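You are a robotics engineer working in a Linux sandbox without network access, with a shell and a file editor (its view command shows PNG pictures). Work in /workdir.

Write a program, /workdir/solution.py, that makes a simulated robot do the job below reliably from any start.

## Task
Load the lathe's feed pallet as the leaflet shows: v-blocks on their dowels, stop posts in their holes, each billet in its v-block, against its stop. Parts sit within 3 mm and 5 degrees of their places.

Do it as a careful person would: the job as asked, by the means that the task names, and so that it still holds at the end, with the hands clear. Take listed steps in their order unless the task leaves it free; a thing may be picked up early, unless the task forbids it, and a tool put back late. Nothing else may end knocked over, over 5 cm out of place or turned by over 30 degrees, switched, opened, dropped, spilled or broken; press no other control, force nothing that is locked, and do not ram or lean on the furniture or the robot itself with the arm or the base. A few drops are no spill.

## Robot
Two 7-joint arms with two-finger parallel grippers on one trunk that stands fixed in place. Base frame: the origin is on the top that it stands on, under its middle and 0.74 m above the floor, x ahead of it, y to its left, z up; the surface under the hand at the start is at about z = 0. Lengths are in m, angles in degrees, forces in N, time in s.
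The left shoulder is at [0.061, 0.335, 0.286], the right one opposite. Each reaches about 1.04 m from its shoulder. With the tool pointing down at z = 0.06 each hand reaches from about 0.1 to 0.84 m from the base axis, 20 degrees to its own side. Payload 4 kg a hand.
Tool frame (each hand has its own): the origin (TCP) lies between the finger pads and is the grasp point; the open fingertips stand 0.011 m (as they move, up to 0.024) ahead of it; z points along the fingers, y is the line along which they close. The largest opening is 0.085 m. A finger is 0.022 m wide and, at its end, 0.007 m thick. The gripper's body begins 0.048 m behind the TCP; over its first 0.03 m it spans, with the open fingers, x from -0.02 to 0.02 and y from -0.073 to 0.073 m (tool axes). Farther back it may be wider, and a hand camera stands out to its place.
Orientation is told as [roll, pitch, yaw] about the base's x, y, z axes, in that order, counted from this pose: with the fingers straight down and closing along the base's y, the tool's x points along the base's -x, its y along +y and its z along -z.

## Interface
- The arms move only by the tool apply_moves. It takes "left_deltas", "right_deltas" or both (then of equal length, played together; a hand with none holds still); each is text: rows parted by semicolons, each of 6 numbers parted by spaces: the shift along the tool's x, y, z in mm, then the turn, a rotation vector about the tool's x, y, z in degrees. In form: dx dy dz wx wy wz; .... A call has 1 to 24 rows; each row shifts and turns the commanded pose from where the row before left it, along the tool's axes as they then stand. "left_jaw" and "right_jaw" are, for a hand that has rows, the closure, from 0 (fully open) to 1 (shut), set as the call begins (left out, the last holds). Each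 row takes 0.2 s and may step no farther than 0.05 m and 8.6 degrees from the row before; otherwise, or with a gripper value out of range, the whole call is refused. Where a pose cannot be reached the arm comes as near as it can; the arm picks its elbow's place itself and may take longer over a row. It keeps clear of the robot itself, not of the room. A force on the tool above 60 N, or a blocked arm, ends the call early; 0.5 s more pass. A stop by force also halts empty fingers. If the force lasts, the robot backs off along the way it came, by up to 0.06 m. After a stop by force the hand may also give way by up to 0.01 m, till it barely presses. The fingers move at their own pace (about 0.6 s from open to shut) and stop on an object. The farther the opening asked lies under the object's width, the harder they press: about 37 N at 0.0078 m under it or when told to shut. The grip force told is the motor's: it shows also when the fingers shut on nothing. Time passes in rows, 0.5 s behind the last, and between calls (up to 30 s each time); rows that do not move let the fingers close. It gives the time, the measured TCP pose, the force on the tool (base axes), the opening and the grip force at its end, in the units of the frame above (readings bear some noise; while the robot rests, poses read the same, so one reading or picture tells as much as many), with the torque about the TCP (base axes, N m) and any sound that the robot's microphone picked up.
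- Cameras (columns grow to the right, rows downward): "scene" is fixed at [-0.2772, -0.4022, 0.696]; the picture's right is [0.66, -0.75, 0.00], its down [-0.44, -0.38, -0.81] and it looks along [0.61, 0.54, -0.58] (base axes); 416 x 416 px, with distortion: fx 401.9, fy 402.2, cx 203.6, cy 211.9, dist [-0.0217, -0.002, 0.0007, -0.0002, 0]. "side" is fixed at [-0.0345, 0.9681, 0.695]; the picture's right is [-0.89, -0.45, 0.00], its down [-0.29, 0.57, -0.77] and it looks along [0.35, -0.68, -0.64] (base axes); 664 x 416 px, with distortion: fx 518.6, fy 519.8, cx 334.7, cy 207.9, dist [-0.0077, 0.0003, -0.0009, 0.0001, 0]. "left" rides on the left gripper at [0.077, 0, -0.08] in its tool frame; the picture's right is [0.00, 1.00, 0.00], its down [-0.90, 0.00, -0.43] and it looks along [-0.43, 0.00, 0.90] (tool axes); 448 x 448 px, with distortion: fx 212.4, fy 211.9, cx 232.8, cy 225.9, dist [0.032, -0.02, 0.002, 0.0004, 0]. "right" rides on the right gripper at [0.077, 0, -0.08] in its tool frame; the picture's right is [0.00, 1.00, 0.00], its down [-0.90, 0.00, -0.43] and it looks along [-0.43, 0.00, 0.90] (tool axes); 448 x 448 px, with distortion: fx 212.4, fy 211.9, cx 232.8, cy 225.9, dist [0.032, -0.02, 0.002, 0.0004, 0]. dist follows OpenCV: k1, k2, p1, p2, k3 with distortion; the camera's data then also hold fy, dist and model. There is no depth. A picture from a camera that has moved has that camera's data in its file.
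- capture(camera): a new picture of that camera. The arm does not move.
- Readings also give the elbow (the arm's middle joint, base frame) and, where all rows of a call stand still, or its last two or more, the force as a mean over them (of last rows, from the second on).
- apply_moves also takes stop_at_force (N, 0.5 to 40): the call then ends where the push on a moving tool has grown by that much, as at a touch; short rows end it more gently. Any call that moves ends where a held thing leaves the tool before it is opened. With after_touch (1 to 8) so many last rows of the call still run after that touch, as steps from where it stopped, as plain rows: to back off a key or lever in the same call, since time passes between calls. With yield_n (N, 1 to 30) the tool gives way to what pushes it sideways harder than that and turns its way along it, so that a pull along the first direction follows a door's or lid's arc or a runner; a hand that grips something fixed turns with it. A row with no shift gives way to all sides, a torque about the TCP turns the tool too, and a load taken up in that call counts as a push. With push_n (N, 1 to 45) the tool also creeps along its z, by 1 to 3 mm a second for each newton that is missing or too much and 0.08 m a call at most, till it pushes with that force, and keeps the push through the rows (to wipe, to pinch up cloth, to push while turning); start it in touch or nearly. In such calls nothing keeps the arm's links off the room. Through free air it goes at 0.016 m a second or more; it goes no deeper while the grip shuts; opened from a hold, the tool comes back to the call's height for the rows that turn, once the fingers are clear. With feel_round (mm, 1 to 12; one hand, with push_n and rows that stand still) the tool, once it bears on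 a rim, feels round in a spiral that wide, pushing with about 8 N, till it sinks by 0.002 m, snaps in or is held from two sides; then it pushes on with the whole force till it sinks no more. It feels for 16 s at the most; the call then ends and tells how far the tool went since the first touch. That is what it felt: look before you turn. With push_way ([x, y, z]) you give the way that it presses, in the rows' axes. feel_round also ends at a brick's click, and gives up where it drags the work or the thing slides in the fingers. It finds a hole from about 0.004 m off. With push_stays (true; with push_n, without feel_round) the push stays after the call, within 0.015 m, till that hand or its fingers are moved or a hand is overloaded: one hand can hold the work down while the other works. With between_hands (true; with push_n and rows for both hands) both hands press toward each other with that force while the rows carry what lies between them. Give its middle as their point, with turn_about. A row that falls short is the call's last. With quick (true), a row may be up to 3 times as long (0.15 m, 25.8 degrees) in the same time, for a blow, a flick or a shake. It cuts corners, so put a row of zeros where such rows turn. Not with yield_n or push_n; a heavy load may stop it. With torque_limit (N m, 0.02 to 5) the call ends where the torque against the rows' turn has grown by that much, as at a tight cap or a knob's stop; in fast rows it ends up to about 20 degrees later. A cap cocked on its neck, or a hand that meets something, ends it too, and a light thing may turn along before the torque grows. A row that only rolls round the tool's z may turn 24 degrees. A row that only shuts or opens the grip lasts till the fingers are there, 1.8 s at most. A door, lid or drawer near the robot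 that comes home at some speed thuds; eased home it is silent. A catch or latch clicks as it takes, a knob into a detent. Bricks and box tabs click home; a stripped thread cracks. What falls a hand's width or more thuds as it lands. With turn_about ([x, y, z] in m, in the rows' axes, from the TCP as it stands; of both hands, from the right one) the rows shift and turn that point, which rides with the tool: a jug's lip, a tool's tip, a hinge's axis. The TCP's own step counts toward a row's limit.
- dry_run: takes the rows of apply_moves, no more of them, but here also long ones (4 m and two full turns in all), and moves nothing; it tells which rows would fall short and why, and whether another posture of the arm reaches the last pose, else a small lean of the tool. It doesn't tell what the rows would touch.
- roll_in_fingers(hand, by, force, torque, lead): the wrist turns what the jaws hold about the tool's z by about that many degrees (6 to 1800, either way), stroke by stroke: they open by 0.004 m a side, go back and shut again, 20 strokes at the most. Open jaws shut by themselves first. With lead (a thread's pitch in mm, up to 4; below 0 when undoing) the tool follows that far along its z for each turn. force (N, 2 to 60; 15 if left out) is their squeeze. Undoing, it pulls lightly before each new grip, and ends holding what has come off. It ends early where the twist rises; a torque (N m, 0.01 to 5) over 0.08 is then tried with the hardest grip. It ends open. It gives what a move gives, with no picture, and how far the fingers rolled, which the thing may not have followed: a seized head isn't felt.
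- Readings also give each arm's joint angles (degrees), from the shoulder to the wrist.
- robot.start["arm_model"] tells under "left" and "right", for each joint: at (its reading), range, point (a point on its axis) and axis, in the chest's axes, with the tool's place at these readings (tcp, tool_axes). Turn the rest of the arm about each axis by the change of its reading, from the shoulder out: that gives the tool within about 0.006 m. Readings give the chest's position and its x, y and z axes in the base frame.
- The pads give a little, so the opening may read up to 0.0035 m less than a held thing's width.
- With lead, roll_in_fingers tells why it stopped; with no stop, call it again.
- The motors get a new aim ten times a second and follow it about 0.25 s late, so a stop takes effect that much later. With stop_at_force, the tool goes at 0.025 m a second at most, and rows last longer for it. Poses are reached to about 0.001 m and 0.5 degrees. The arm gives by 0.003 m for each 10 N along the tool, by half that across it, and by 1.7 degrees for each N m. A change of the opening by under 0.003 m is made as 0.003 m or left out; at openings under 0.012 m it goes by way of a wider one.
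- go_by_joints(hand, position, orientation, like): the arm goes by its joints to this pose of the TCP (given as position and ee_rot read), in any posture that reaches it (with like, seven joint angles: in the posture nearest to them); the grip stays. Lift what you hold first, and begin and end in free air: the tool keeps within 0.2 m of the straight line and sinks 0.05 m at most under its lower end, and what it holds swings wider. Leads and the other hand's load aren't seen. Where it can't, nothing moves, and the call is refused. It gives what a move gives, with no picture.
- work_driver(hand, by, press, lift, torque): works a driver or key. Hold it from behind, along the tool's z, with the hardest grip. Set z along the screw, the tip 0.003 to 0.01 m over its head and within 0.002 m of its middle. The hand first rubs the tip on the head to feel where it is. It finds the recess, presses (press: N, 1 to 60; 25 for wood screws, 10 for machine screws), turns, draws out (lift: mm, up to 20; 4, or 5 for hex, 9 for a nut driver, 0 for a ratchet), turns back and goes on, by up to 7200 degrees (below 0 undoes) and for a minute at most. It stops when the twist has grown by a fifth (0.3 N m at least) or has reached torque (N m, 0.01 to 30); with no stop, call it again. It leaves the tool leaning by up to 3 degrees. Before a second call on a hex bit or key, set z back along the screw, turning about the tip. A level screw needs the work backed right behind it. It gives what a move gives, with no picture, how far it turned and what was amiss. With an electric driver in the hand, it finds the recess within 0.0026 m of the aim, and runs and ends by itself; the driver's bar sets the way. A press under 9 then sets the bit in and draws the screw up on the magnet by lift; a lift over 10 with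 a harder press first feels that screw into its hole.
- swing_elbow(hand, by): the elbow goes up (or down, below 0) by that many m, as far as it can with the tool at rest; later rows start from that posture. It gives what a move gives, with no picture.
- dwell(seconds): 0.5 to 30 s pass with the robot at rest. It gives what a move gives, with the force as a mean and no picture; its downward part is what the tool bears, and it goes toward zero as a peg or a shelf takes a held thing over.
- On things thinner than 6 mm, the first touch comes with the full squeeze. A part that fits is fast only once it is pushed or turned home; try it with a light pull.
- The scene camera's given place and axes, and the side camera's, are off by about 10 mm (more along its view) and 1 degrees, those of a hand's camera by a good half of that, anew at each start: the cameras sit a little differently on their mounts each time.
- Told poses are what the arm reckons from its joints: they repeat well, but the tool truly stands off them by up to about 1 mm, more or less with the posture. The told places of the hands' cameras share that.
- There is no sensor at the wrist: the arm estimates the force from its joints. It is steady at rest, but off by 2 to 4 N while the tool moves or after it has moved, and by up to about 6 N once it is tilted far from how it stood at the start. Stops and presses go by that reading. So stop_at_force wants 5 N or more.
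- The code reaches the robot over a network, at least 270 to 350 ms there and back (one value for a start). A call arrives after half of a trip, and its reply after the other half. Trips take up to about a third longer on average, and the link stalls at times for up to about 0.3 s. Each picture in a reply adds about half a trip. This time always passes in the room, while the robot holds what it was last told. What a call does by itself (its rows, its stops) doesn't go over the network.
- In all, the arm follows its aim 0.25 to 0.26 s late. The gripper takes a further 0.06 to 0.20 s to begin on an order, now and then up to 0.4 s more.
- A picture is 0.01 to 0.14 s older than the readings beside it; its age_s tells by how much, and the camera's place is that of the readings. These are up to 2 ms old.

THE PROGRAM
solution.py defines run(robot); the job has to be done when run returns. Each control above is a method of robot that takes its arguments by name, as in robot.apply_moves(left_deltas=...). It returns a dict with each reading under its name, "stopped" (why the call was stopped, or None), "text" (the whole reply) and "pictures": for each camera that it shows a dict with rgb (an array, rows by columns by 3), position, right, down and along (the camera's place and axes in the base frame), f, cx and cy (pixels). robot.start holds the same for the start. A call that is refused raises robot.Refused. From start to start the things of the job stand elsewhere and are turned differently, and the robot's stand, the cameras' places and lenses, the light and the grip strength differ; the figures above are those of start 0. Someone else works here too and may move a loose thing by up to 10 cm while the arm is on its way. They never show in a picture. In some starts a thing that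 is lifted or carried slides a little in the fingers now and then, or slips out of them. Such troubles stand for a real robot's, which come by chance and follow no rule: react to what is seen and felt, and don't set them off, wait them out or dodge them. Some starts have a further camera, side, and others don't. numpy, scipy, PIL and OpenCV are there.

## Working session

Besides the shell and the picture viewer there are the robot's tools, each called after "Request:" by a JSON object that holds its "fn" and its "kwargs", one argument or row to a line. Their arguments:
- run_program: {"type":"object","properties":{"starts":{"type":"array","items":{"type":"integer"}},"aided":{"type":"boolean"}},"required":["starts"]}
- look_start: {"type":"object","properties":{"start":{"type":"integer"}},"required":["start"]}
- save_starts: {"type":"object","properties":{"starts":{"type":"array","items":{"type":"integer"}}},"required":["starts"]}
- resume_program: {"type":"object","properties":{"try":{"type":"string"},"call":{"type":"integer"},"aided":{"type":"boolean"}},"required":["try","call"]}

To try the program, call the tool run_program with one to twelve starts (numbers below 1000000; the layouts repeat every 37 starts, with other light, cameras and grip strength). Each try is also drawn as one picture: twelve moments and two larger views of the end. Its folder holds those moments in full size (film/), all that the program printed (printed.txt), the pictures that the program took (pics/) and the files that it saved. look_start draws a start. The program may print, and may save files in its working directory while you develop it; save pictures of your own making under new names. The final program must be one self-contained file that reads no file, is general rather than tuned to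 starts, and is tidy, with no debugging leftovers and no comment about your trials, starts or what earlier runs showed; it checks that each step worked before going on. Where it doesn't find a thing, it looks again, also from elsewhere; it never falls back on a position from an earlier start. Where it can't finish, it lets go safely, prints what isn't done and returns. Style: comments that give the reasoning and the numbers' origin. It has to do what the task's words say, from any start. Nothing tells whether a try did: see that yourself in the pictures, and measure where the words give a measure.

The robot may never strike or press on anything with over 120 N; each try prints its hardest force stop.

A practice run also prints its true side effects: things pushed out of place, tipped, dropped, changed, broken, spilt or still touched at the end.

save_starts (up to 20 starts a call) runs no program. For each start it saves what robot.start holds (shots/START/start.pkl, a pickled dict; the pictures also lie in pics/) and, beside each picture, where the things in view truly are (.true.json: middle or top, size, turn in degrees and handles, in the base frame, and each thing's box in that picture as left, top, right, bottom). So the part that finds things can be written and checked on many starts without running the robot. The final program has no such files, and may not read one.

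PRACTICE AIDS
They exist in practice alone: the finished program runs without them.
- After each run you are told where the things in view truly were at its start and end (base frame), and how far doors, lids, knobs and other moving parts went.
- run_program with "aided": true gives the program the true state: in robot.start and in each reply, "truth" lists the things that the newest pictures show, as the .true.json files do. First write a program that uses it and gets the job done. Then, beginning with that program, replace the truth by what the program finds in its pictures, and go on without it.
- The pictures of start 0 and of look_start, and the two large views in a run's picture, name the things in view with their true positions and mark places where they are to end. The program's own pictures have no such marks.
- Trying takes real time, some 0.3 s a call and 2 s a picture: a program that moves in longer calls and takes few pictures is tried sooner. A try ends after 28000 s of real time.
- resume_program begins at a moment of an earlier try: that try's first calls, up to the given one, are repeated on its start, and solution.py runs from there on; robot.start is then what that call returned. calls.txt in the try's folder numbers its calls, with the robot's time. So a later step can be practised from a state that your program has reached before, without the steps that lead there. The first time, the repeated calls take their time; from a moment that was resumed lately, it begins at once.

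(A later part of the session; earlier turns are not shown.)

```bash
cd /workdir && cat dev/parts/i_job.py
```

```text
# ------------------------------------------------------------------- the job

# Views of the bench from well over the leaflet's top (0.26), as polar poses of the left hand.
SURVEY = [(0.34, -7, 0.40, 0, 0, 27), (0.33, 2, 0.40, -10, 0, 98),
          (0.23, -28, 0.38, 5, -9, 208), (0.44, -40, 0.36, 14, 5, 290)]
WIDER = [(0.50, -30, 0.38, 0, -10, 180), (0.52, 0, 0.38, 0, -10, 90), (0.36, 0, 0.38, 0, 0, 270)]
TOUCH = 8           # a force that is surely a touch: the reading drifts by up to 4 N in a move
TRIES = 10          # of looking for or fetching one part, before it is given up


def mirrored(side, polar):
    s = MIRROR[side]
    return np.multiply(polar, (1, s, 1, s, 1, s)) + (0, 0, 0, 0, 0, 180 - 180 * s)


def same_grip(a, b):
    """Whether two grips, each a side and a tool pose, are nearly the same."""
    return a[0] == b[0] and np.less(apart(a[1], b[1]), (0.025, 20)).all()


class Job:
    def __init__(self, robot):
        self.scene = Scene()
        self.arms = {side: Arm(robot, side) for side in SHOULDER}
        self.working = None         # the arm that has the bench; the other one is parked

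    # ---- getting about

    def way(self, arm, goal, gap=None):
        other = self.arms[OTHER[arm.side]]
        return route(arm, goal, self.scene.obstacles() + arm_body(other.side, other.pose), max(arm.gap, gap or 0))

    def travel(self, arm, goal, gap=None):
        poses = self.way(arm, goal, gap)
        if poses is None:
            raise Trouble(f"no clear way for the {arm.side} hand")
        # The elbow drifts outward as the arm goes.  Where it could meet the wall, it is put back every few rows.
        wary = self.scene.beside_wall(arm.side)
        rows = 4 if wary else len(poses) + 1
        for first in range(0, len(poses) + 1, rows):
            if not arm.follow((poses + [goal])[first:first + rows], gap):
                raise Trouble(f"the {arm.side} hand was {arm.stopped}")
            if wary:
                arm.raise_elbow()
        arm.aim = arm.pose
        if apart(arm.pose, goal)[0] > 0.03:
            raise Trouble(f"the {arm.side} hand fell short")
        arm.reach(goal, 0.006)

    def park(self, arm):
        self.travel(arm, self.scene.parking(arm.side), OPEN)

    def use(self, side):
        if self.working not in (None, self.arms[side]):
            self.park(self.working)
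        self.working = self.arms[side]
        return self.working

    def look_at(self, point, height, spin, sides=SHOULDER):
        """A view of a point of the bench, from a height or as near above it as there is room; or None."""
        def dislike(side):
            return abs(norm((point - SHOULDER[side])[:2]) - 0.45) + 0.1 * (self.arms[side] is not self.working)

        for extra, side in itertools.product((0, 0.08, 0.18), sorted(sides, key=dislike)):
            goal = pointing(side, point, height + extra, spin)
            obstacles = self.scene.barriers(side)
            if (strain(side, goal) < 0.9 and clearance(hand_points(goal, OPEN), obstacles) > 0.02
                    and clearance(link_points(side, goal), obstacles, 0.1) > 0.08):
                with suppress(Trouble):
                    self.travel(self.use(side), goal, OPEN)
                    return self.working.look()
        return None

    # ---- finding things

    def survey(self, stops):
        """Views from high up, where no knowledge of the bench is needed."""
        views = []
        for side, arm in self.arms.items():
            for stop in stops:
                arm.follow(polar_path(side, [to_polar(side, arm.aim), mirrored(side, stop)], 0.04))
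                arm.line(arm.aim)
                views.append(arm.look())
            arm.follow(polar_path(side, [to_polar(side, arm.aim), np.array((0.32, 0, 0.40, 0, 0, 180))], 0.04))
        return views

    def calibrate(self, side):
        """Find where a camera sits on its hand, from views of the pallet's rings from three sides."""
        arm, pallet = self.arms[side], self.scene.pallet
        views = []
        for stops in (((0.20, 180), (0.13, 280), (0.12, 180), (0.13, 80)), ((0.16, 130), (0.16, 230))):
            views += filter(None, [self.look_at(pallet.pose[:3, 3], *stop, [side]) for stop in stops])
            for flip in (0, 180) if len(views) > 2 else ():
                mount, pose, support = fit_mount(views, pallet.shape, pallet.pose @ turn(flip * Z))
                if support > 0.67:      # off by a row of rings, half of them still fit, and chance adds to that
                    arm.camera.mount, pallet.pose = mount, pose
                    return views
        raise Trouble(f"the {side} camera could not be calibrated on the pallet")

    def begin(self):
        for side, arm in self.arms.items():
            first = from_polar(side, mirrored(side, SURVEY[0]))
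            arm.line(shift(first[:3, 3] - arm.aim[:3, 3]) @ arm.aim, 0.04)
            arm.swing(first)
        views = self.survey(SURVEY)
        for arm in self.arms.values():
            arm.camera.bench = bench_tones([view for view in views if view.camera is arm.camera])
        if not self.scene.find_fixtures(views):
            views += self.survey(WIDER)
            if not self.scene.find_fixtures(views):
                raise Trouble("the pallet or the post rack was not found")
        self.working = self.arms["left"]
        for side in ("right", "left"):
            views += self.calibrate(side)
        self.scene.refine_fixtures(views)
        self.scene.find_all(views)

    def hunt(self, part):
        """Look for a part round where it was last seen, then farther and farther off, all over the bench."""
        scene, views = self.scene, []
        points = list(scene.grid(0.3, 0.15))
        if part.last_seen is not None:
            last, part.fallen = part.last_seen * (1, 1, 0), True
            points = sorted([last, *points], key=lambda point: norm(point - last))
        spins = np.array([290, 180, 70]) + 15 * (part.tries % 3 - 1)        # never quite the same views twice
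        for point in points:
            views += filter(None, [self.look_at(point, 0.16, spin) for spin in spins])
            if views and scene.find(part, views, (shift(point), 0.22, 0.22)):
                return
        scene.find_all(views)       # it may have been taken for another part
        part.tries += 2             # three such rounds are enough
        raise Trouble(f"the {part.name} was not found")

    # ---- fetching

    def plan(self, part, begun=None):
        """The best Move for bringing a part nearer its place.  One that is begun is kept unless much worse."""
        def handicap(side, T):
            arm = self.arms[side]
            change = 0.3 + 0.2 if arm is not self.working else 0.002 * apart(arm.aim, T)[1]
            anew = 4 if begun and not same_grip((begun.side, begun.tool), (side, T)) else 0
            return change + anew + 3 * sum(same_grip(failure, (side, T)) for failure in part.failures)

        scene = self.scene
        obstacles = {side: scene.barriers(side, part) for side in SHOULDER}
        best = best_move(part, part.pose, [(0, scene.seat(part))], obstacles, handicap)
        if best.cost > 6 and part.tugs and carry(part.pose, part.shape.middle)[2] < part.diameter / 2 + 0.005:
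            # A billet on the bench, whose middle may be hemmed in.
            tug = best_tug(part, scene.seat(part), scene.bench, obstacles, handicap, min(best.cost, 24))
            if tug.cost < best.cost:
                return tug
        if best.cost > 9:       # so awkward that it may be better to set it down and take it anew
            detour = best_move(part, part.pose, scene.spare_seats(part), obstacles, handicap, best.cost - DETOUR)
            best = detour._replace(cost=detour.cost + DETOUR, aside=True) if detour.side else best
        if not best.side or best.cost > 24 and not best_move(part, part.pose, None, obstacles, handicap, 8).side:
            # There is hardly room for the fingers, or each grip has failed.
            drag = best_drag(part, scene.bench, obstacles, handicap)
            best = drag._replace(cost=24) if drag.side else best
        return best

    def peek(self, arm, T):
        """A pose over a grip and to one side, so that this view and the next give a part's height."""
        def room(U):
            return clearance(hand_points(U, OPEN), self.scene.obstacles(), 0.03) - 0.02 * strain(arm.side, U) ** 2

        best = max((backed(shift(y * T[:3, 1]) @ T, 0.09) for y in (-0.07, 0.07)), key=room)
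        return next((U for U in (best, backed(T, 0.09)) if room(U) > 0.012), backed(T, HOVER))

    def approach(self, part, plan):
        """Bring the open fingers over a part, measuring it on the way.  Returns the plan as it then stands."""
        scene = self.scene
        for _ in range(4):
            if not plan.side:
                break
            side, T, opening = plan.side, plan.tool, plan.opening
            arm, views = self.use(side), []
            for stop, gap in ((self.peek(arm, T), OPEN), (backed(T, 0.04), opening)):
                part.failures.append((side, T))     # till it proves to be within reach
                self.travel(arm, stop, gap)
                part.failures.pop()
                views.append(arm.look())
                scene.check_round(T[:3, 3], views[-1], part)
                there = scene.check(part, views[-1])
                if not there:
                    break
            if part.pose is None:
                raise Trouble(f"the {part.name} is not where it was")
            if there:
                scene.measure(part, views)
            plan = self.plan(part, plan if there else None)
            if there and same_grip((plan.side, plan.tool), (side, T)):
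                return plan
        scene.lose(part)        # so that it is looked at afresh
        raise Trouble(f"there is no way to take the {part.name}")

    def go_down(self, part, plan):
        """Bring the fingers down round a part, or onto it."""
        arm, T = self.working, plan.tool
        self.travel(arm, backed(T, 0.028), plan.opening)
        arm.reach(backed(T, 0.028), 0.001)
        arm.line(T, 0.005, stop_at_force=TOUCH)
        if apart(arm.pose, T)[0] > 0.0035:
            raise Trouble(f"the fingers did not get down at the {part.name}")

    def drag(self, part, way):
        """Press on a part and draw it along: the pads hold on it better than it does on the bench."""
        arm, start = self.working, self.working.aim
        path = [start] * 4 + [shift(k * way) @ start for k in np.linspace(0, 1, 20)]
        arm.follow(path, push_n=12, push_way=(-start[2, :3]).tolist())      # 12: the reading may be 6 N off
        arm.aim = arm.pose
        part.pose = shift(*(arm.pose - start)[:2, 3], 0) @ part.pose
        self.scene.lose(part)
        arm.line(backed(arm.aim, HOVER))

    def take(self, part, plan):
        """Grip a part."""
        arm, grip, width, opening = self.working, inv(plan.tool) @ part.pose, plan.width, plan.opening
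        arm.fingers(0)
        if not width - 0.004 < arm.gap < width + 0.002:     # the pads give by up to 3.5 mm
            felt = arm.gap
            arm.fingers(opening)
            if isinstance(part, Billet) and self.scene.tell_apart(part, felt):
                raise Trouble(f"what looked like the {part.name} is another")
            self.scene.lose(part)
            raise Trouble(f"the fingers did not close on the {part.name} as they should")
        grip[[0, 2], 3] = (inv(arm.pose) @ part.pose)[[0, 2], 3]    # the pads centre it and square it
        arm.load, arm.grip, arm.width = part, grip, width
        part.held, part.last_rest, part.pose = True, part.pose, None

    def tug(self, arm, way):
        """Draw the held part along the bench, only just eased off it, and let go wherever that ends."""
        start = arm.aim
        for goal in (raised(start, 0.002), shift(way) @ raised(start, 0.002), shift(way) @ start):
            if not arm.line(goal, 0.005, stop_at_force=2 * TOUCH):      # its friction adds to the reading's drift
                break
        self.release(arm, arm.pose @ arm.grip)

    def lift(self, arm):
        """Slowly at first: the part may have to come out of a hole or off its dowels."""
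        start = arm.aim
        if not arm.follow([raised(start, h) for h in (0.004, 0.008, 0.013, 0.02, 0.03, 0.045, HOVER)]):
            raise Trouble(f"lifting the {arm.load.name}, the hand was {arm.stopped}")

    # ---- setting down

    def measure_load(self, arm, view):
        """Where the part sits in the fingers now: its weight may have drawn it down the pads, or tipped it."""
        part = arm.load
        if not arm.holding():
            raise Trouble(f"the {part.name} has slipped out")
        axes = view.hand @ turn(angle_about(Z, -view.hand[2, :3] * (1, 0, 1), Y) * Y)       # z down the pads

        def fit(down, slide, tilt):
            start = shift(down * axes[:3, 2]) @ view.hand @ arm.grip
            return fit_pose([view], part.shape, start, (0.0007, 0.0005, slide, 0.7, tilt, 0.7), axes=axes)

        pose, support = fit(0, 0.001, 2)
        for down in (0, 0.010, 0.020):      # each fit reaches some 10 mm on, and by 30 mm the part is out
            wide = fit(down, 0.007, 7)
            if wide[1] > support + 0.05:
                pose, support = wide
            if support > 0.62:
                break
        if support > 0.4:
            arm.grip = inv(view.hand) @ pose

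    def put(self, arm, seat):
        """How to set the load on a seat.  The plan's margin may be used up: a fingertip may touch down first."""
        return best_put(arm.side, arm.load, arm.grip, arm.width, [seat], self.scene.barriers(arm.side), least=-0.002)

    def release(self, arm, seat):
        """Let go of the part and draw back.  Returns a view of it."""
        part, start = arm.load, arm.aim
        arm.fingers(min(arm.width + 0.008, OPEN))
        arm.load, part.held, part.fallen, part.pose = None, False, False, part.normal(seat)
        arm.follow([backed(start, h) for h in (0.005, 0.012, 0.02, 0.03, 0.04, 0.04)])
        view = arm.look()
        arm.line(backed(start, HOVER))
        return view

    def set_aside(self, arm):
        """Set the held part down on a free patch of the bench, in the way that leads on most easily."""
        part, scene = arm.load, self.scene
        seats, obstacles = scene.spare_seats(part), {side: scene.barriers(side) for side in SHOULDER}
        onward = [(0, scene.seat(part))] + [(cost + DETOUR, seat) for cost, seat in seats if cost < ON_SIDE]
        least, best = np.inf, None
        for cost, pose in sorted((self.put(arm, seat) for seat in seats), key=lambda put: put[0])[:24]:
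            if cost < least and self.way(arm, raised(pose @ inv(arm.grip), HOVER)):
                cost += min(24, best_move(part, part.normal(pose), onward, obstacles, limit=least - cost).cost)
                least, best = (cost, pose) if cost < least else (least, best)
        if best is None:
            raise Trouble(f"there is no room to set the {part.name} down")
        part.failures.append((arm.side, best @ inv(arm.grip)))      # till it proves to be within reach
        self.travel(arm, raised(best @ inv(arm.grip), HOVER))
        part.failures.pop()
        self.measure_load(arm, arm.look())
        arm.reach(raised(best @ inv(arm.grip), 0.012))
        arm.line(raised(best @ inv(arm.grip), -0.003), 0.003, stop_at_force=TOUCH)
        self.release(arm, best)

    def load(self, arm):
        """Set the held part in its place on the pallet."""
        part, scene = arm.load, self.scene
        short = -0.005 if isinstance(part, Billet) else 0   # a billet goes down well clear of its stop

        def tool(height):
            return scene.pallet.pose @ shift(0, short, height) @ place @ inv(arm.grip)

        def measure():
            view = arm.look()
            self.measure_load(arm, view)
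            if not scene.check_pallet(view, [(part.shape, view.hand @ arm.grip)]):
                raise Trouble("the pallet is not where it was")

        def is_stuck():
            return arm.holding() and arm.pose[2, 3] - tool(0)[2, 3] > 0.003

        for attempt in range(4):
            seat = self.put(arm, (0, scene.seat(part)))[1]
            if seat is None:
                raise Trouble(f"held as it is, the {part.name} cannot be set in its place")
            place = inv(scene.pallet.pose) @ seat
            self.travel(arm, tool(HOVER))
            measure()
            if not np.less(apart(arm.pose, tool(HOVER)), (0.010, 6)).all():
                continue        # the part has slid or the pallet was moved: the way down is planned anew
            arm.reach(tool(part.lead + 0.008))
            measure()
            arm.reach(tool(part.lead + 0.003), 0.0005)
            arm.line(tool(-0.005), 0.003, stop_at_force=TOUCH)
            if is_stuck():
                for _ in range(5):
                    if is_stuck():
                        arm.settle(tool(-0.003)[2, 3])
                if is_stuck() and attempt:
                    arm.feel_in()
                self.measure_load(arm, arm.look())      # the pressing may only have pushed it up the pads
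            if arm.holding() and not is_stuck():
                break
            arm.line(raised(arm.pose, HOVER), 0.01)
        else:
            raise Trouble(f"the {part.name} does not go into its place")
        if short:
            self.slide_home(arm)
        part.done = self.in_place(part, [self.release(arm, scene.pallet.pose @ place)])

    def slide_home(self, arm):
        """Slide a billet along its groove till it just touches the stop, which a push would tip in its hole."""
        scene, part = self.scene, arm.load
        arm.line(raised(arm.pose, 0.0003))      # pressed into the groove, it would lag behind
        for _ in range(3):
            view = arm.look()
            scene.check_pallet(view, [(part.shape, view.hand @ arm.grip)])
            felt = -(inv(scene.seat(part)) @ view.hand @ arm.grip)[2, 3]
            seen, support = scene.stop_gap(part, [view], felt)
            gap = seen if support > 0.4 else felt
            if gap < 0.0004:
                return
            arm.line(shift((gap + 0.0001) * scene.pallet.pose[:3, 1]) @ arm.aim, 0.002)

    def in_place(self, part, views):
        """Whether a part is seen in its place.  A single view can be 3 mm off, so in doubt one more is taken."""
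        scene = self.scene

        def shows(view):
            scene.check_pallet(view)    # measured in the same picture, so that the camera's own error drops out
            return scene.seated(part, [view])

        if any(map(shows, views)):
            return True
        view = self.look_at(scene.seat(part)[:3, 3] * (1, 1, 0), 0.13, 180)
        return view is not None and shows(view)

    # ---- the whole

    def recover(self):
        """After a trouble: get the hand clear, and set down or account for what it held."""
        arm = self.working
        part = arm.load
        if part and not arm.holding():
            part.held, part.last_seen, arm.load = False, carry(arm.pose @ arm.grip, part.shape.middle), None
        arm.aim = arm.pose
        if self.scene.beside_wall(arm.side):
            arm.raise_elbow()
        rise = 0.12 - hand_points(arm.pose, arm.gap)[:, 2].min()
        if rise > 0:
            arm.line(raised(arm.aim, rise) if arm.load else backed(arm.aim, rise), 0.01)
        if arm.load:
            self.set_aside(arm)

    def advance(self, parts):
        """Deal with one of the parts of a step: the first that is easy to take, or else the easiest.

        One that has fallen may lie in the others' way, and so comes first while there is hope.
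        """
        plans = []
        for part in sorted(parts, key=lambda part: part.pose is not None and not part.fallen):
            if part.pose is None:
                part.tries += 1
                self.hunt(part)
            plans.append((self.plan(part), part))
            if plans[-1][0].cost < 3 or part.fallen and part.tries < TRIES / 2:
                break
        plan, part = min(plans, key=lambda option: option[0].cost)
        part.tries += 1
        plan = self.approach(part, plan)
        part.failures.append((plan.side, plan.tool))        # till the part is up
        self.go_down(part, plan)
        if not plan.width:
            return self.drag(part, plan.drag)
        self.take(part, plan)
        if plan.drag is not None:
            return self.tug(self.working, plan.drag)
        self.lift(self.working)
        part.failures.pop()
        return self.set_aside(self.working) if plan.aside else self.load(self.working)

    def inspect(self):
        """Look the loaded pallet over; what has been nudged is done again."""
        scene = self.scene
        for stations in ((0, 1), (2, 3, 4)):
            point = carry(scene.pallet.pose, np.array([PITCH * (np.mean(stations) - 2), 0.02, 0]))
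            views = list(filter(None, [self.look_at(point, 0.13, spin) for spin in (240, 120)]))
            for part in scene.parts:
                if part.done and part.station in stations and not isinstance(part, Block):
                    if clear := best_views(views, part.shape, part.pose, scene.sights(part), 2, 0.6):
                        part.done = self.in_place(part, clear)

    def work(self):
        """Do the steps in their order.  Where a part is given up, the rest of its step is still done."""
        parts = self.scene.parts
        while left := [part for part in parts if not part.done]:
            todo = [part for part in left if part.step == left[0].step and part.tries < TRIES]
            if not todo:
                return
            try:
                if self.working.load:
                    todo[0].tries += 1
                    self.recover()
                self.advance(todo)
                if all(part.done for part in parts):
                    self.inspect()
            except Trouble as trouble:
                print(f"Trouble: {trouble}.")
                with suppress(Trouble):
                    self.recover()

    def finish(self):
        """Leave the hands empty and clear."""
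        arm = self.working
        if arm and arm.load:
            arm.line(raised(arm.aim, -arm.aim[2, 3]), 0.01, stop_at_force=TOUCH)
            self.release(arm, arm.pose @ arm.grip)
        if arm:
            self.park(arm)


def run(robot):
    job = Job(robot)
    try:
        job.begin()
        job.work()
    except (Trouble, robot.Refused) as trouble:
        print(f"Giving up: {trouble}.")
    with suppress(Trouble):
        job.finish()
    left = [part.name for part in job.scene.parts if not part.done]
    print("Not done: " + ", ".join(left) if left else "The pallet is loaded.")
```

View /workdir/runs/047_start1103/film.png

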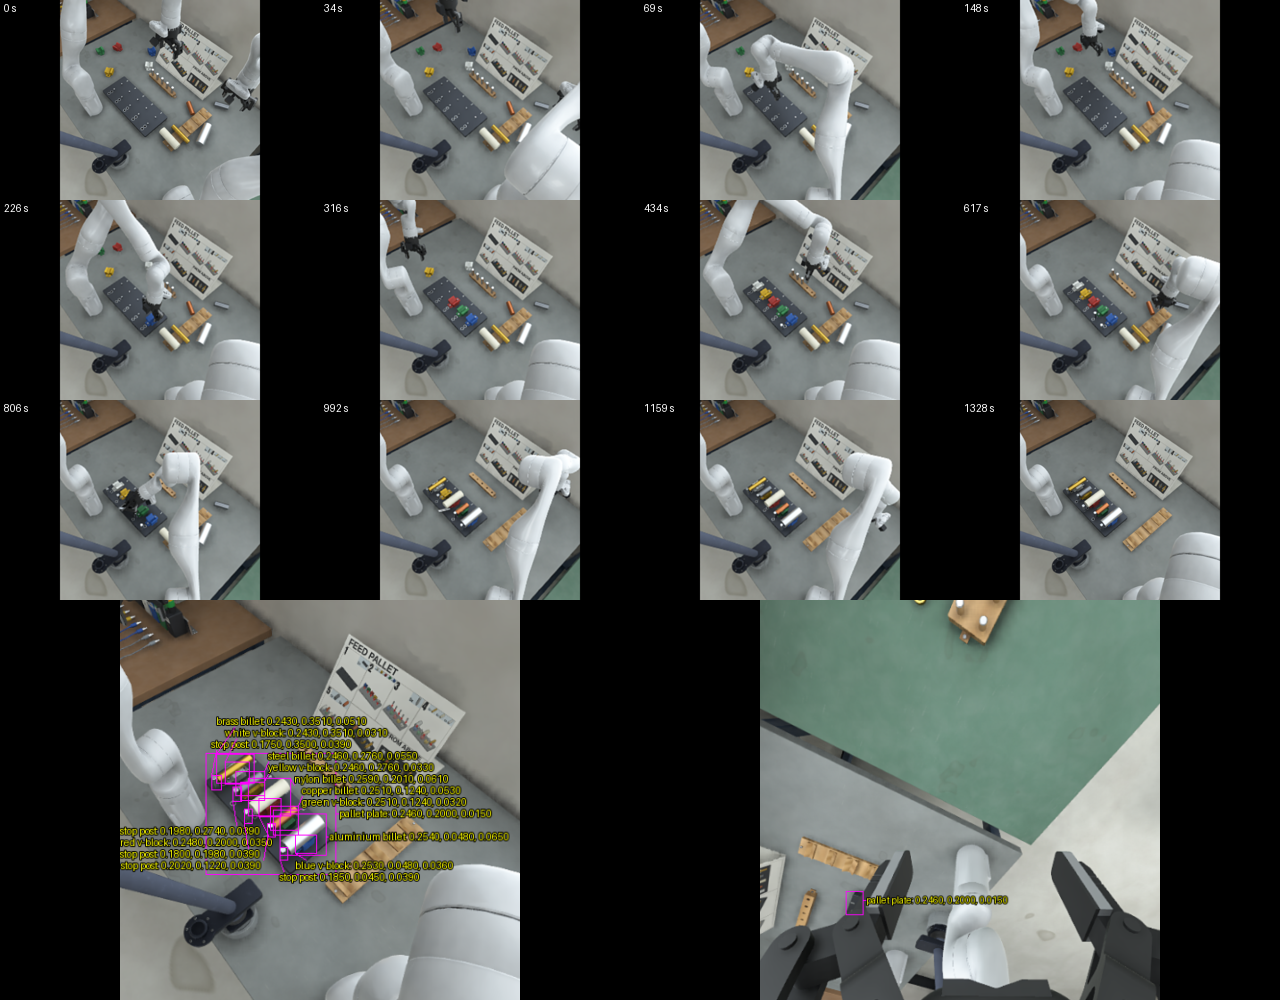

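```bash
cd /workdir && cat dev/mont.py; ls runs/047_start1103/pics | grep png | tail -62 | tr '\n' ' '; echo; sed -n 330,470p runs/047_start1103/calls.txt | awk '{printf "%s:%s:%s ", $1,$2,substr($4,1,3)}'; echo; grep -n "def stop_gap" -B32 -A40 dev/parts/h_scene.py
```

```text
import cv2,sys,numpy as np
def mont(ims,cols,scale=1,out='dev/a.png',labels=None):
    o=[]
    for i,a in enumerate(ims):
        if isinstance(a,str): a=cv2.imread(a)
        a=cv2.resize(a,None,fx=scale,fy=scale,interpolation=cv2.INTER_CUBIC if scale>1 else cv2.INTER_AREA)
        if labels: cv2.putText(a,str(labels[i]),(3,16),0,0.55,(0,0,255),2)
        o.append(a)
    H=max(a.shape[0] for a in o);W=max(a.shape[1] for a in o)
    o=[cv2.copyMakeBorder(a,0,H-a.shape[0],0,W-a.shape[1],0) for a in o]
    while len(o)%cols:o.append(np.zeros_like(o[0]))
    cv2.imwrite(out,np.vstack([np.hstack(o[i:i+cols]) for i in range(0,len(o),cols)]))
if __name__=='__main__':
    f=sys.argv[3:]; mont(f,int(sys.argv[1]),float(sys.argv[2]),labels=[x.split('/')[-1][:-4] for x in f])
384_right.png 386_right.png 393_right.png 395_right.png 402_right.png 404_right.png 408_right.png 411_right.png 413_right.png 421_right.png 423_right.png 430_right.png 432_right.png 436_right.png 439_right.png 441_right.png 447_right.png 449_right.png 456_right.png 458_right.png 460_right.png 464_right.png 467_right.png 469_right.png 475_right.png 477_right.png 482_right.png 484_right.png 487_right.png 490_right.png 493_right.png 500_right.png 502_right.png 507_right.png 509_right.png 512_right.png 515_right.png 517_right.png 520_right.png 522_right.png 524_right.png 527_right.png 529_right.png 531_right.png 534_right.png 536_right.png 543_right.png 549_right.png 552_right.png 554_right.png 558_right.png 560_right.png 562_right.png 565_right.png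 567_right.png 575_right.png 577_right.png 584_right.png 587_right.png 589_right.png 591_right.png 594_right.png 
330:808.0:app 331:810.1:app 332:810.4:cap 333:811.9:app 334:816.7:app 335:817.0:cap 336:819.3:app 337:819.6:cap 338:822.1:app 339:823.4:app 340:825.6:app 341:827.7:app 342:830.0:app 343:833.2:app 344:833.6:cap 345:835.8:app 346:836.2:cap 347:837.7:app 348:839.0:app 349:840.3:app 350:841.5:app 351:843.7:app 352:845.0:app 353:845.4:cap 354:847.5:app 355:847.9:cap 356:850.1:app 357:852.1:app 358:852.5:cap 359:854.0:app 360:858.4:app 361:858.7:cap 362:860.9:app 363:861.2:cap 364:863.5:app 365:864.8:app 366:867.0:app 367:869.1:app 368:871.3:app 369:877.2:app 370:878.5:app 371:878.9:cap 372:881.1:app 373:881.4:cap 374:883.0:app 375:884.3:app 376:885.5:app 377:886.8:app 378:889.1:app 379:890.3:app 380:890.7:cap 381:892.6:app 382:893.0:cap 383:895.4:app 384:897.5:app 385:897.8:cap 386:899.5:app 387:904.0:app 388:904.4:cap 389:906.4:app 390:906.7:cap 391:909.6:app 392:911.9:app 393:913.9:app 394:916.2:app 395:921.9:app 396:922.3:cap 397:924.5:app 398:924.8:cap 399:926.6:app 400:927.9:app 401:929.1:app 402:930.4:app 403:932.6:app 404:933.9:app 405:934.2:cap 406:936.2:app 407:936.5:cap 408:938.1:app 409:938.4:cap 410:940.6:app 411:942.6:app 412:943.0:cap 413:944.6:app 414:950.7:app 415:951.0:cap 416:953.0:app 417:953.4:cap 418:956.0:app 419:958.2:app 420:960.1:app 421:962.3:app 422:966.1:app 423:966.5:cap 424:968.7:app 425:969.1:cap 426:970.6:app 427:971.9:app 428:974.1:app 429:975.4:app 430:975.8:cap 431:977.9:app 432:978.3:cap 433:980.4:app 434:982.5:app 435:982.8:cap 436:984.2:app 437:989.8:app 438:990.2:cap 439:992.2:app 440:992.6:cap 441:995.6:app 442:997.9:app 443:1000.0:app 444:1002.2:app 445:1008.1:app 446:1011.0:app 447:1011.4:cap 448:1013.5:app 449:1013.9:cap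 450:1015.5:app 451:1016.8:app 452:1019.2:app 453:1020.4:app 454:1020.8:cap 455:1022.7:app 456:1023.1:cap 457:1025.2:app 458:1027.3:app 459:1027.7:cap 460:1029.3:app 461:1034.3:app 462:1034.7:cap 463:1039.6:app 464:1040.0:cap 465:1045.5:app 466:1045.9:cap 467:1050.8:app 468:1051.2:cap 469:1054.4:app 470:1054.7:cap 
196-        if support > (0.8 if isinstance(part, Billet) else part.faint):
197-            return True
198-        self.lose(part)
199-        found = self.find(part, [view], (shift(*part.last_seen[:2], 0), 0.15, 0.15))
200-        moved = found and part.offset(start)[0] > 0.008 and self.showing(part, view) > support + 0.03
201-        if moved or support <= part.faint:
202-            return False
203-        part.pose = start
204-        return True
205-
206-    def check_round(self, point, view, but):
207-        """Follow the blocks and billets that lie near a point and in full view, in case one was moved."""
208-        for part in self.parts:
209-            if part is but or part.pose is None or part.done or isinstance(part, Post):
210-                continue
211-            points = carry(part.pose, part.shape.probes)
212-            if norm(points.mean(0) - point) < 0.16 and view.sees(points, self.sights(part)).mean() > 0.85:
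213-                if not self.check(part, view) and part.pose is None:
214-                    part.pose = part.last_rest      # it stays an obstacle till it is seen elsewhere
215-
216-    def check_pallet(self, view, held=()):
217-        """Measure the pallet again, and search for it if it has been moved.  Returns whether it was seen."""
218-        pallet = self.pallet
219-        pose, support = fit_pose([view], pallet.shape, pallet.pose, (0.003, 0.003, 0.001, 0, 0, 0.7),
220-                                 [*self.sights(pallet), *held])
221-        if support < SURE:
222-            pose = search(pallet, [view], (pallet.pose, 0.34, 0.24), [*self.fixtures, *held], pallet.rests,
223-                          (0.008, 0.008, 0.001, 0, 0, 2))[1]
224-        if pose is not None:
225-            self.set_pallet(pose)
226-        return pose is not None
227-
228:    def stop_gap(self, billet, views, guess):
229-        """How far a billet in its groove is from its stop, and the support.  The groove fixes all else."""
230-        seat = self.seat(billet)
231-        pose, support = fit_pose(views, billet.shape, seat @ shift(-guess * Z), (0.0004, 0.0004, 0.003, 0.3, 0.3, 0),
232-                                 self.sights(billet, self.pallet), axes=seat)
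233-        return -(inv(seat) @ pose)[2, 3], support
234-
235-    def ring_shows(self, post, views):
236-        """The support for the ring round a post's hole.  A post covers it; seen from above, the two look alike."""
237-        return fit_pose(views, RING, self.seat(post), (0.0007, 0.0007, 0, 0, 0, 0), self.sights(post, self.pallet))[1]
238-
239-    def seated(self, part, views):
240-        """Whether a part is seen in its place.
241-
242-        A block or post that is not on its dowels or in its hole stands over 10 mm
243-        too high.  A billet may lie anywhere along its groove; 3 mm are allowed.
244-        """
245-        if isinstance(part, Post) and self.ring_shows(part, views) > 0.75:
246-            return False
247-        if self.refit(part, views, (0.002, 0.002, 0.002, 2, 2, 2)) < 0.45:
248-            return False
249-        distance, angle = part.offset(self.seat(part))
250-        near = distance < 0.006 and angle < 6
251-        return near and (not isinstance(part, Billet) or abs(self.stop_gap(part, views, 0)[0]) < 0.0018)
252-
253-    def grid(self, step, margin):
254-        frame, *halves = self.bench
255-        xs, ys = (np.linspace(margin - half, half - margin, round(2 * (half - margin) / step) + 1) for half in halves)
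256-        return carry(frame, box(xs, ys, (0,)))
257-
258-    def spare_seats(self, part):
259-        """(cost, pose) on free patches of the bench, where a part can be set down and taken anew."""
260-        obstacles, points, spots = self.obstacles(part), self.grid(0.03, 0.10), {}
261-        tight = 60 * (0.12 - np.array([clearance(point[None] + 0.004 * Z, obstacles, 0.12) for point in points]))
262-        tight += sum(5 * (norm(points - T[:3, 3], axis=1) < 0.1) for _, T in part.failures)
263-        awkward = np.array([abs(norm((points - shoulder)[:, :2], axis=1) - 0.48) for shoulder in SHOULDER.values()])
264-        for costs in tight + 8 * awkward + 3 * awkward[::-1]:       # the two best patches for each arm
265-            for _ in range(2):
266-                best = costs.argmin()
267-                spots[best] = costs[best]
268-                costs[norm(points - points[best], axis=1) < 0.1] = np.inf
```

```bash
cd /workdir && cat dev/parts/d_view.py; grep -n "class Billet" -A62 dev/parts/f2_parts.py
```

```text
# -------------------------------------------------------------------- seeing

# The hand camera in the tool frame as the robot tells it; calibrate() finds the true offset.
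CAMERA = shift(0.0772, 0, -0.080) @ turn(-25.52 * Y) @ turn(90 * Z)


class Camera:
    """What is learnt about a hand camera; its views share it, so that it holds for older ones too."""

    def __init__(self):
        self.mount = CAMERA             # its pose in the tool frame
        self.bench = np.zeros(3)        # the bench top's tones in its pictures


class View:
    """A hand camera's picture, with where the hand stood."""

    def __init__(self, picture, gap, camera):
        told = shift(picture["position"])
        axes = np.array([picture[k] for k in ("right", "down", "along")], float).T
        told[:3, :3] = Rotation.from_matrix(axes).as_matrix()
        self.hand = told @ inv(CAMERA)
        self.camera = camera
        self.fingers = finger_shape(round(gap * 1000))
        self.focal = np.array([picture["f"], picture.get("fy", picture["f"])])
        self.centre = np.array([picture["cx"], picture["cy"]])
        self.dist = np.array(picture.get("dist", np.zeros(5)), float)
        self.rgb = cv2.GaussianBlur(np.asarray(picture["rgb"], np.float32), (0, 0), 0.5)
        # The gripper's body fills the picture from 36 degrees under its middle on.
        self.size = np.array([self.rgb.shape[1], min(self.rgb.shape[0], int(picture["cy"] + 0.73 * picture["f"]))])

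    @property
    def eye(self):
        return self.hand @ self.camera.mount

    def pixels(self, points):
        """Where points of the camera's frame show."""
        x, y = (points[:, :2] / np.maximum(points[:, 2:], 1e-3)).T
        k1, k2, p1, p2, k3 = self.dist
        r = np.minimum(x * x + y * y, 2.5)          # the lens model holds only within the picture
        gain = 1 + r * (k1 + r * (k2 + r * k3))
        return self.centre + self.focal * np.c_[x * gain + 2 * p1 * x * y + p2 * (r + 2 * x * x),
                                                y * gain + 2 * p2 * x * y + p1 * (r + 2 * y * y)]

    def project(self, points):
        return self.pixels(carry(inv(self.eye), points))

    def sees(self, points, others=()):
        """Which points of the base frame are in the picture and not behind fingers or others."""
        uv = self.project(points)
        seen = ((uv > 3) & (uv < self.size - 4)).all(1)
        eye = self.eye[:3, 3]
        for shape, T in [(self.fingers, self.hand), *others]:
            # only sight lines that pass through the thing's bounding sphere need the exact test
            toward, rays = carry(T, shape.middle) - eye, points - eye
            along = np.clip(rays @ toward / (rays * rays).sum(1), 0, 1)
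            near = seen & (norm(rays * along[:, None] - toward, axis=1) < shape.radius + 0.002)
            if near.any():
                back = inv(T)
                seen[near] = ~shape.hides(carry(back, eye), carry(back, points[near]), 0.0012)
        return seen

    def open_pixels(self, others):
        """1 in the picture, but 0 on the fingers and on others."""
        mask = np.ones(self.size[::-1], np.uint8)
        for shape, T in [(self.fingers, self.hand), *others]:
            for skin in shape.skins:
                points = carry(inv(self.eye) @ T, skin)
                points = points[points[:, 2] > 0.1 * norm(points, axis=1)]      # those before the lens
                if len(points):
                    cv2.fillConvexPoly(mask, cv2.convexHull(self.pixels(points).astype(np.int32)), 0)
        return cv2.erode(mask, np.ones((5, 5)), borderValue=0).astype(np.float32)


def sample(image, uv):
    """Image values at positions given as an array of rows by columns by 2."""
    return cv2.remap(image, np.asarray(uv, np.float32), None, cv2.INTER_LINEAR, None, cv2.BORDER_REPLICATE)


STEP = 0.5          # pixels between the samples across an edge
FEW = 15            # fewer visible edge points than this do not fix a pose


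def edge_profiles(view, shape, placed, steps, others, reach):
    """Contrast across each visible model edge, and how each parameter would move that edge.

    placed is the shape's pose in the camera's frame; steps are the same after a
    small change of each parameter in turn.
    """
    eye = inv(placed)[:3, 3]
    edges = shape.outline(eye)
    edges = edges[~shape.hides(eye, edges[:, :3], -0.0005)]
    edges = edges[view.sees(carry(view.eye @ placed, edges[:, :3]), others)]
    if not len(edges):
        return np.empty((0, int(2 * reach / STEP) + 1)), np.empty((0, len(steps)))
    points = edges[:, :3]
    uv = view.pixels(carry(placed, points))
    along = unit(view.pixels(carry(placed, points + 1e-4 * edges[:, 3:6])) - uv)
    across = along[:, ::-1] * [1, -1]
    sign = np.sign(((view.pixels(carry(placed, points + 1e-4 * edges[:, 6:])) - uv) * across).sum(1))
    offsets = np.arange(-reach - 3.5, reach + 3.5 + STEP / 2, STEP)
    line = uv[:, None] + offsets[:, None] * across[:, None]
    colours = sum(sample(view.rgb, line + k * along[:, None]) for k in (-1, 0, 1)) / 3
    # The rise over 2 pixels, less a share of the rise over 7, so that soft shadows and highlights drop out.
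    rise = colours[:, 9:-5] - colours[:, 5:-9] - 0.22 * (colours[:, 14:] - colours[:, :-14])
    # Contrast is judged against the local brightness, so that dim and bright pictures read alike.
    contrast = norm(rise, axis=2) / (norm(colours, axis=2).mean(1, keepdims=True) + 60)
    contrast[sign[:, None] * rise.sum(2) < 0] = 0
    moves = np.array([((view.pixels(carry(T, points)) - uv) * across).sum(1) for T in steps]).T
    return contrast, moves


def strength(contrast):
    """0 for picture grain, near 1 for any real edge, so that no single edge outvotes the rest."""
    return contrast ** 2 / (contrast ** 2 + 0.035 ** 2)


def peaks(contrast):
    """Strength of the edges in each profile: 0 except where the contrast is greatest."""
    return np.where(contrast >= maximum_filter(contrast, (1, 3)), strength(contrast), 0)


def best_guesses(contrast, moves, x, spread):
    """The three best different steps from x: many random ones, each pulled onto its nearest edges."""
    votes, rows = peaks(contrast).astype(np.float32), np.arange(len(contrast))
    offsets = STEP * (np.arange(votes.shape[1], dtype=np.float32) - votes.shape[1] // 2)
    tries = spread * np.random.default_rng(0).normal(size=(1500, len(x)))
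    tries[0] = 0
    products = (moves[:, :, None] * moves[:, None]).reshape(len(moves), -1)
    for width, keep in ((max(2, offsets[-1] / 8), 150), (1.5, 60), (1.0, 30)):
        pulls = votes[:, None] * np.exp(-0.5 * ((offsets[:, None] - offsets) / width) ** 2)
        worth, nearest = pulls.max(2), offsets[pulls.argmax(2)]
        worth[:, [0, -1]] = 0
        for _ in range(3):
            index = np.clip(np.rint((tries @ moves.T - offsets[0]) / STEP), 0, len(offsets) - 1).astype(int)
            order = np.argsort(0.002 * ((x + tries) ** 2).sum(1) - worth[rows, index].mean(1))[:keep]
            weight, aim = worth[rows, index[order]] ** 2 / width ** 2, nearest[rows, index[order]]
            normal = (weight @ products).reshape(-1, len(x), len(x)) + np.eye(len(x))
            tries = np.linalg.solve(normal, ((weight * aim) @ moves - x)[..., None])[..., 0]
        shifts = tries @ moves.T
        twin = np.triu(cdist(shifts, shifts) < 0.7 * np.sqrt(len(moves)), 1).any(0)
        tries = tries[~twin]
    return tries[:3]


def fit_edges(views, shape, place, count, others=(), search=True):
    """Fit parameters so that the shape's edges fall on edges of the pictures.

    place(parameters, view) is the shape's pose in that camera's frame.  The
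    parameters are scaled so that 1 is their expected size.  Returns them and their
    support: the share of the visible edge points that found an edge, about 0.3 by chance.
    """
    def measure(x, reach):
        parts = [edge_profiles(v, shape, place(x, v), [place(x + 0.01 * e, v) for e in np.eye(count)],
                               others, reach) for v in views]
        return np.vstack([p[0] for p in parts]), np.vstack([p[1] for p in parts]) / 0.01

    def guesses(x, spread):
        moves = measure(x, 1)[1]
        if len(moves) < FEW:
            return []
        contrast, moves = measure(x, int(np.clip(2.5 * spread * np.median(norm(moves, axis=1)), 4, 30)))
        return list(x + best_guesses(contrast, moves, x, spread))

    def polish(x):
        for width in (1.2, 0.7, 0.5):
            contrast, moves = measure(x, 3)
            if len(moves) < FEW:
                return x, 0.0
            before, here, after = contrast[:, :-2], contrast[:, 1:-1], contrast[:, 2:]
            offset = STEP * (np.arange(here.shape[1]) + 1
                             + (after - before) / np.maximum(2 * (2 * here - before - after), 1e-6)) - 3
            weight = peaks(contrast)[:, 1:-1]
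            pick = (np.arange(len(here)), (weight / (1 + (offset / (2 * width)) ** 2)).argmax(1))
            offset, weight = np.clip(offset[pick], -4, 4), weight[pick]
            step = np.zeros(count)
            for _ in range(4):
                w = weight / (1 + ((offset - moves @ step) / width) ** 2) ** 2
                step = np.linalg.solve(moves.T @ (w[:, None] * moves) + np.eye(count), moves.T @ (w * offset) - x)
            x = x + step
        return x, np.mean(weight * np.exp(-((offset - moves @ step) / 1.3) ** 2))

    # The profiles hold only near where they were taken, so the search is repeated from its best result.
    fits = [polish(np.zeros(count))]
    for spread in (1.2, 0.5) if search else ():
        start = fits[0][0] if spread < 1 else np.zeros(count)
        fits += [polish(x) for x in guesses(start, spread)[:3 if spread > 1 else 1]]
        fits.sort(key=lambda fit: 0.002 * fit[0] @ fit[0] - fit[1])
    return fits[0]


def fit_pose(views, shape, start, doubt, others=(), search=True, axes=None):
    """Refine a pose.  doubt is its uncertainty along and about axes (the base's if left out)."""
    if not views:
        return start, 0.0
    free = np.flatnonzero(doubt)
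    scale = np.diag(doubt)[free]
    frame = np.eye(4) if axes is None else axes.copy()
    frame[:3, 3] = carry(start, shape.middle)
    rest = inv(frame) @ start

    def moved(x):
        return frame @ untwist(x @ scale) @ rest

    back = {view: inv(view.eye) for view in views}
    x, support = fit_edges(views, shape, lambda x, v: back[v] @ moved(x), len(free), others, search)
    return moved(x), support


def fit_mount(views, shape, pose):
    """Where a camera sits on its hand, from its pictures of one level thing: (mount, pose, support).

    The told place is off by some 5 mm and 0.5 degrees, and by up to 20 mm along the view.
    """
    scale = np.array([0.005, 0.005, 0.006, 0.6, 0.6, 0.6, 0.004, 0.004, 0.0005, 1])
    best = (CAMERA, pose, 0)
    for along in (0, 0.012, -0.012, 0.022, -0.022):
        def moved(x, start=CAMERA @ shift(along * Z)):
            return start @ untwist((x * scale)[:6]), pose @ untwist(np.r_[(x * scale)[6:9], 0, 0, x[9]])

        x, support = fit_edges(views, shape, lambda x, v: inv(v.hand @ moved(x)[0]) @ moved(x)[1], len(scale))
        if support > best[2]:
            best = (*moved(x), support)
        if support > 0.72:
            break
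    return best


110:class Billet(Round):
111-    lead, doubt = 0.008, (0.004, 0.004, 0.004, 6, 6, 4)
112-    faint = 0.43        # aluminium mirrors a grey bench
113-    maps = [ColourMap, OutlineMap]
114-    spins = [turn(flip * X) @ turn(roll * Z) for flip in (0, 180) for roll in (0, 18, -18)]
115-
116-    def __init__(self, station, metal, length, diameter, hole, block_height):
117-        axis = GROOVE + diameter / np.sqrt(2)       # its height in the 90 degree groove
118-        super().__init__(f"{metal} billet", metal, billet_shape(length, diameter), [],
119-                         station, hole - POST_RADIUS - length / 2, axis)
120-        self.place = self.place @ turn(90 * Z) @ turn(90 * Y)
121-        self.length, self.diameter = length, diameter
122-        self.step = 3 if hole == FAR_HOLE else 4
123-        self.depth = min(self.depth, axis - block_height - 0.001)       # the fingertips must clear the block
124-        self.rests = [(shift(0.005 * Z) @ self.lying(90 * Y), (0,))]    # on the bench, or 10 mm up on its rack
125-        # A billet weighs up to 0.5 kg and swings in the pads unless it is lifted near its middle.
126-        self.holds = self.side_holds(0, 0) + self.side_holds(0.012, 2.5) + self.end_holds()
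127-        self.tugs = self.side_holds(length / 2 - 0.012, 0)
128-
129-    def side_holds(self, along, cost):
130-        return [(off * Z, turn(roll * Z)[:3, 1], self.diameter, cost + abs(roll) / 10)
131-                for off in sorted({-along, along}) for roll in (0, 18, -18)]
132-
133-
134-def make_parts():
135-    parts = []
136-    for station, (colour, height, metal, length, diameter) in enumerate(PLAN):
137-        hole = FAR_HOLE if length > 0.1 else NEAR_HOLE
138-        parts += [Block(station, colour, height), Post(station, hole),
139-                  Billet(station, metal, length, diameter, hole, height)]
140-    return sorted(parts, key=lambda part: part.step)
141-
142-
143-RACK, LEAFLET, RING = rack_shape(), leaflet_shape(), add_ring(Shape(drum(0.0085, -0.001, 0)), 0, 0, 0)
144-
145-# The robot's own columns, and its camera pole that leans back from a foot, as the cameras show them.
146-ROBOT = [(Shape(drum(0.05, 0, 0.34)), shift(0.06, y, 0)) for y in (-0.33, 0.33)]
147-ROBOT.append((Shape(drum(0.055, 0, 0.16), np.r_[circle(0.03, 0.1, -0.02), circle(0.03, 0.8, -0.2)]), np.eye(4)))
148-
149-# The post rack is screwed to the bench, so the bench is told from it, with x toward the wall.
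150-BENCH_TOP = (shift(-0.12, 0, 0), 0.40, 0.59)
151-WALL = Shape(box((0.333, 0.5), (-2, 2), (0, 0.2)), box((0.32, 0.5), (-2, 2), (0.2, 1.5)))   # with a margin for elbows
152-BILLET_RACK = Shape(box((-0.24, 0.07), (-0.34, -0.28), (0, 0.008)))
153-
154-
```

```bash
cd /workdir && P=runs/047_start1103/pics; python dev/mont.py 5 0.62 $(for n in 384 386 393 395 402 404 408 411 413 421 423 430 432 436 439 441 447 449 456 458; do echo $P/${n}_right.png; done); cp dev/a.png dev/b.png; python dev/mont.py 3 1.0 $(for n in 577 584 587 589 591 594; do echo $P/${n}_right.png; done); ls $P | tail -8; cat $P/594_right.json
```

```text
587_right.json
587_right.png
589_right.json
589_right.png
591_right.json
591_right.png
594_right.json
594_right.png
{"position": [0.2952, 0.283, 0.212], "right": [0.2546, -0.9658, -0.048], "down": [-0.8814, -0.2522, 0.3994], "along": [-0.3979, -0.0593, -0.9155], "f": 212.4, "cx": 232.8, "cy": 225.9, "fy": 211.9, "dist": [0.032, -0.02, 0.002, 0.0004, 0], "model": "radial", "age_s": 0.12}
```

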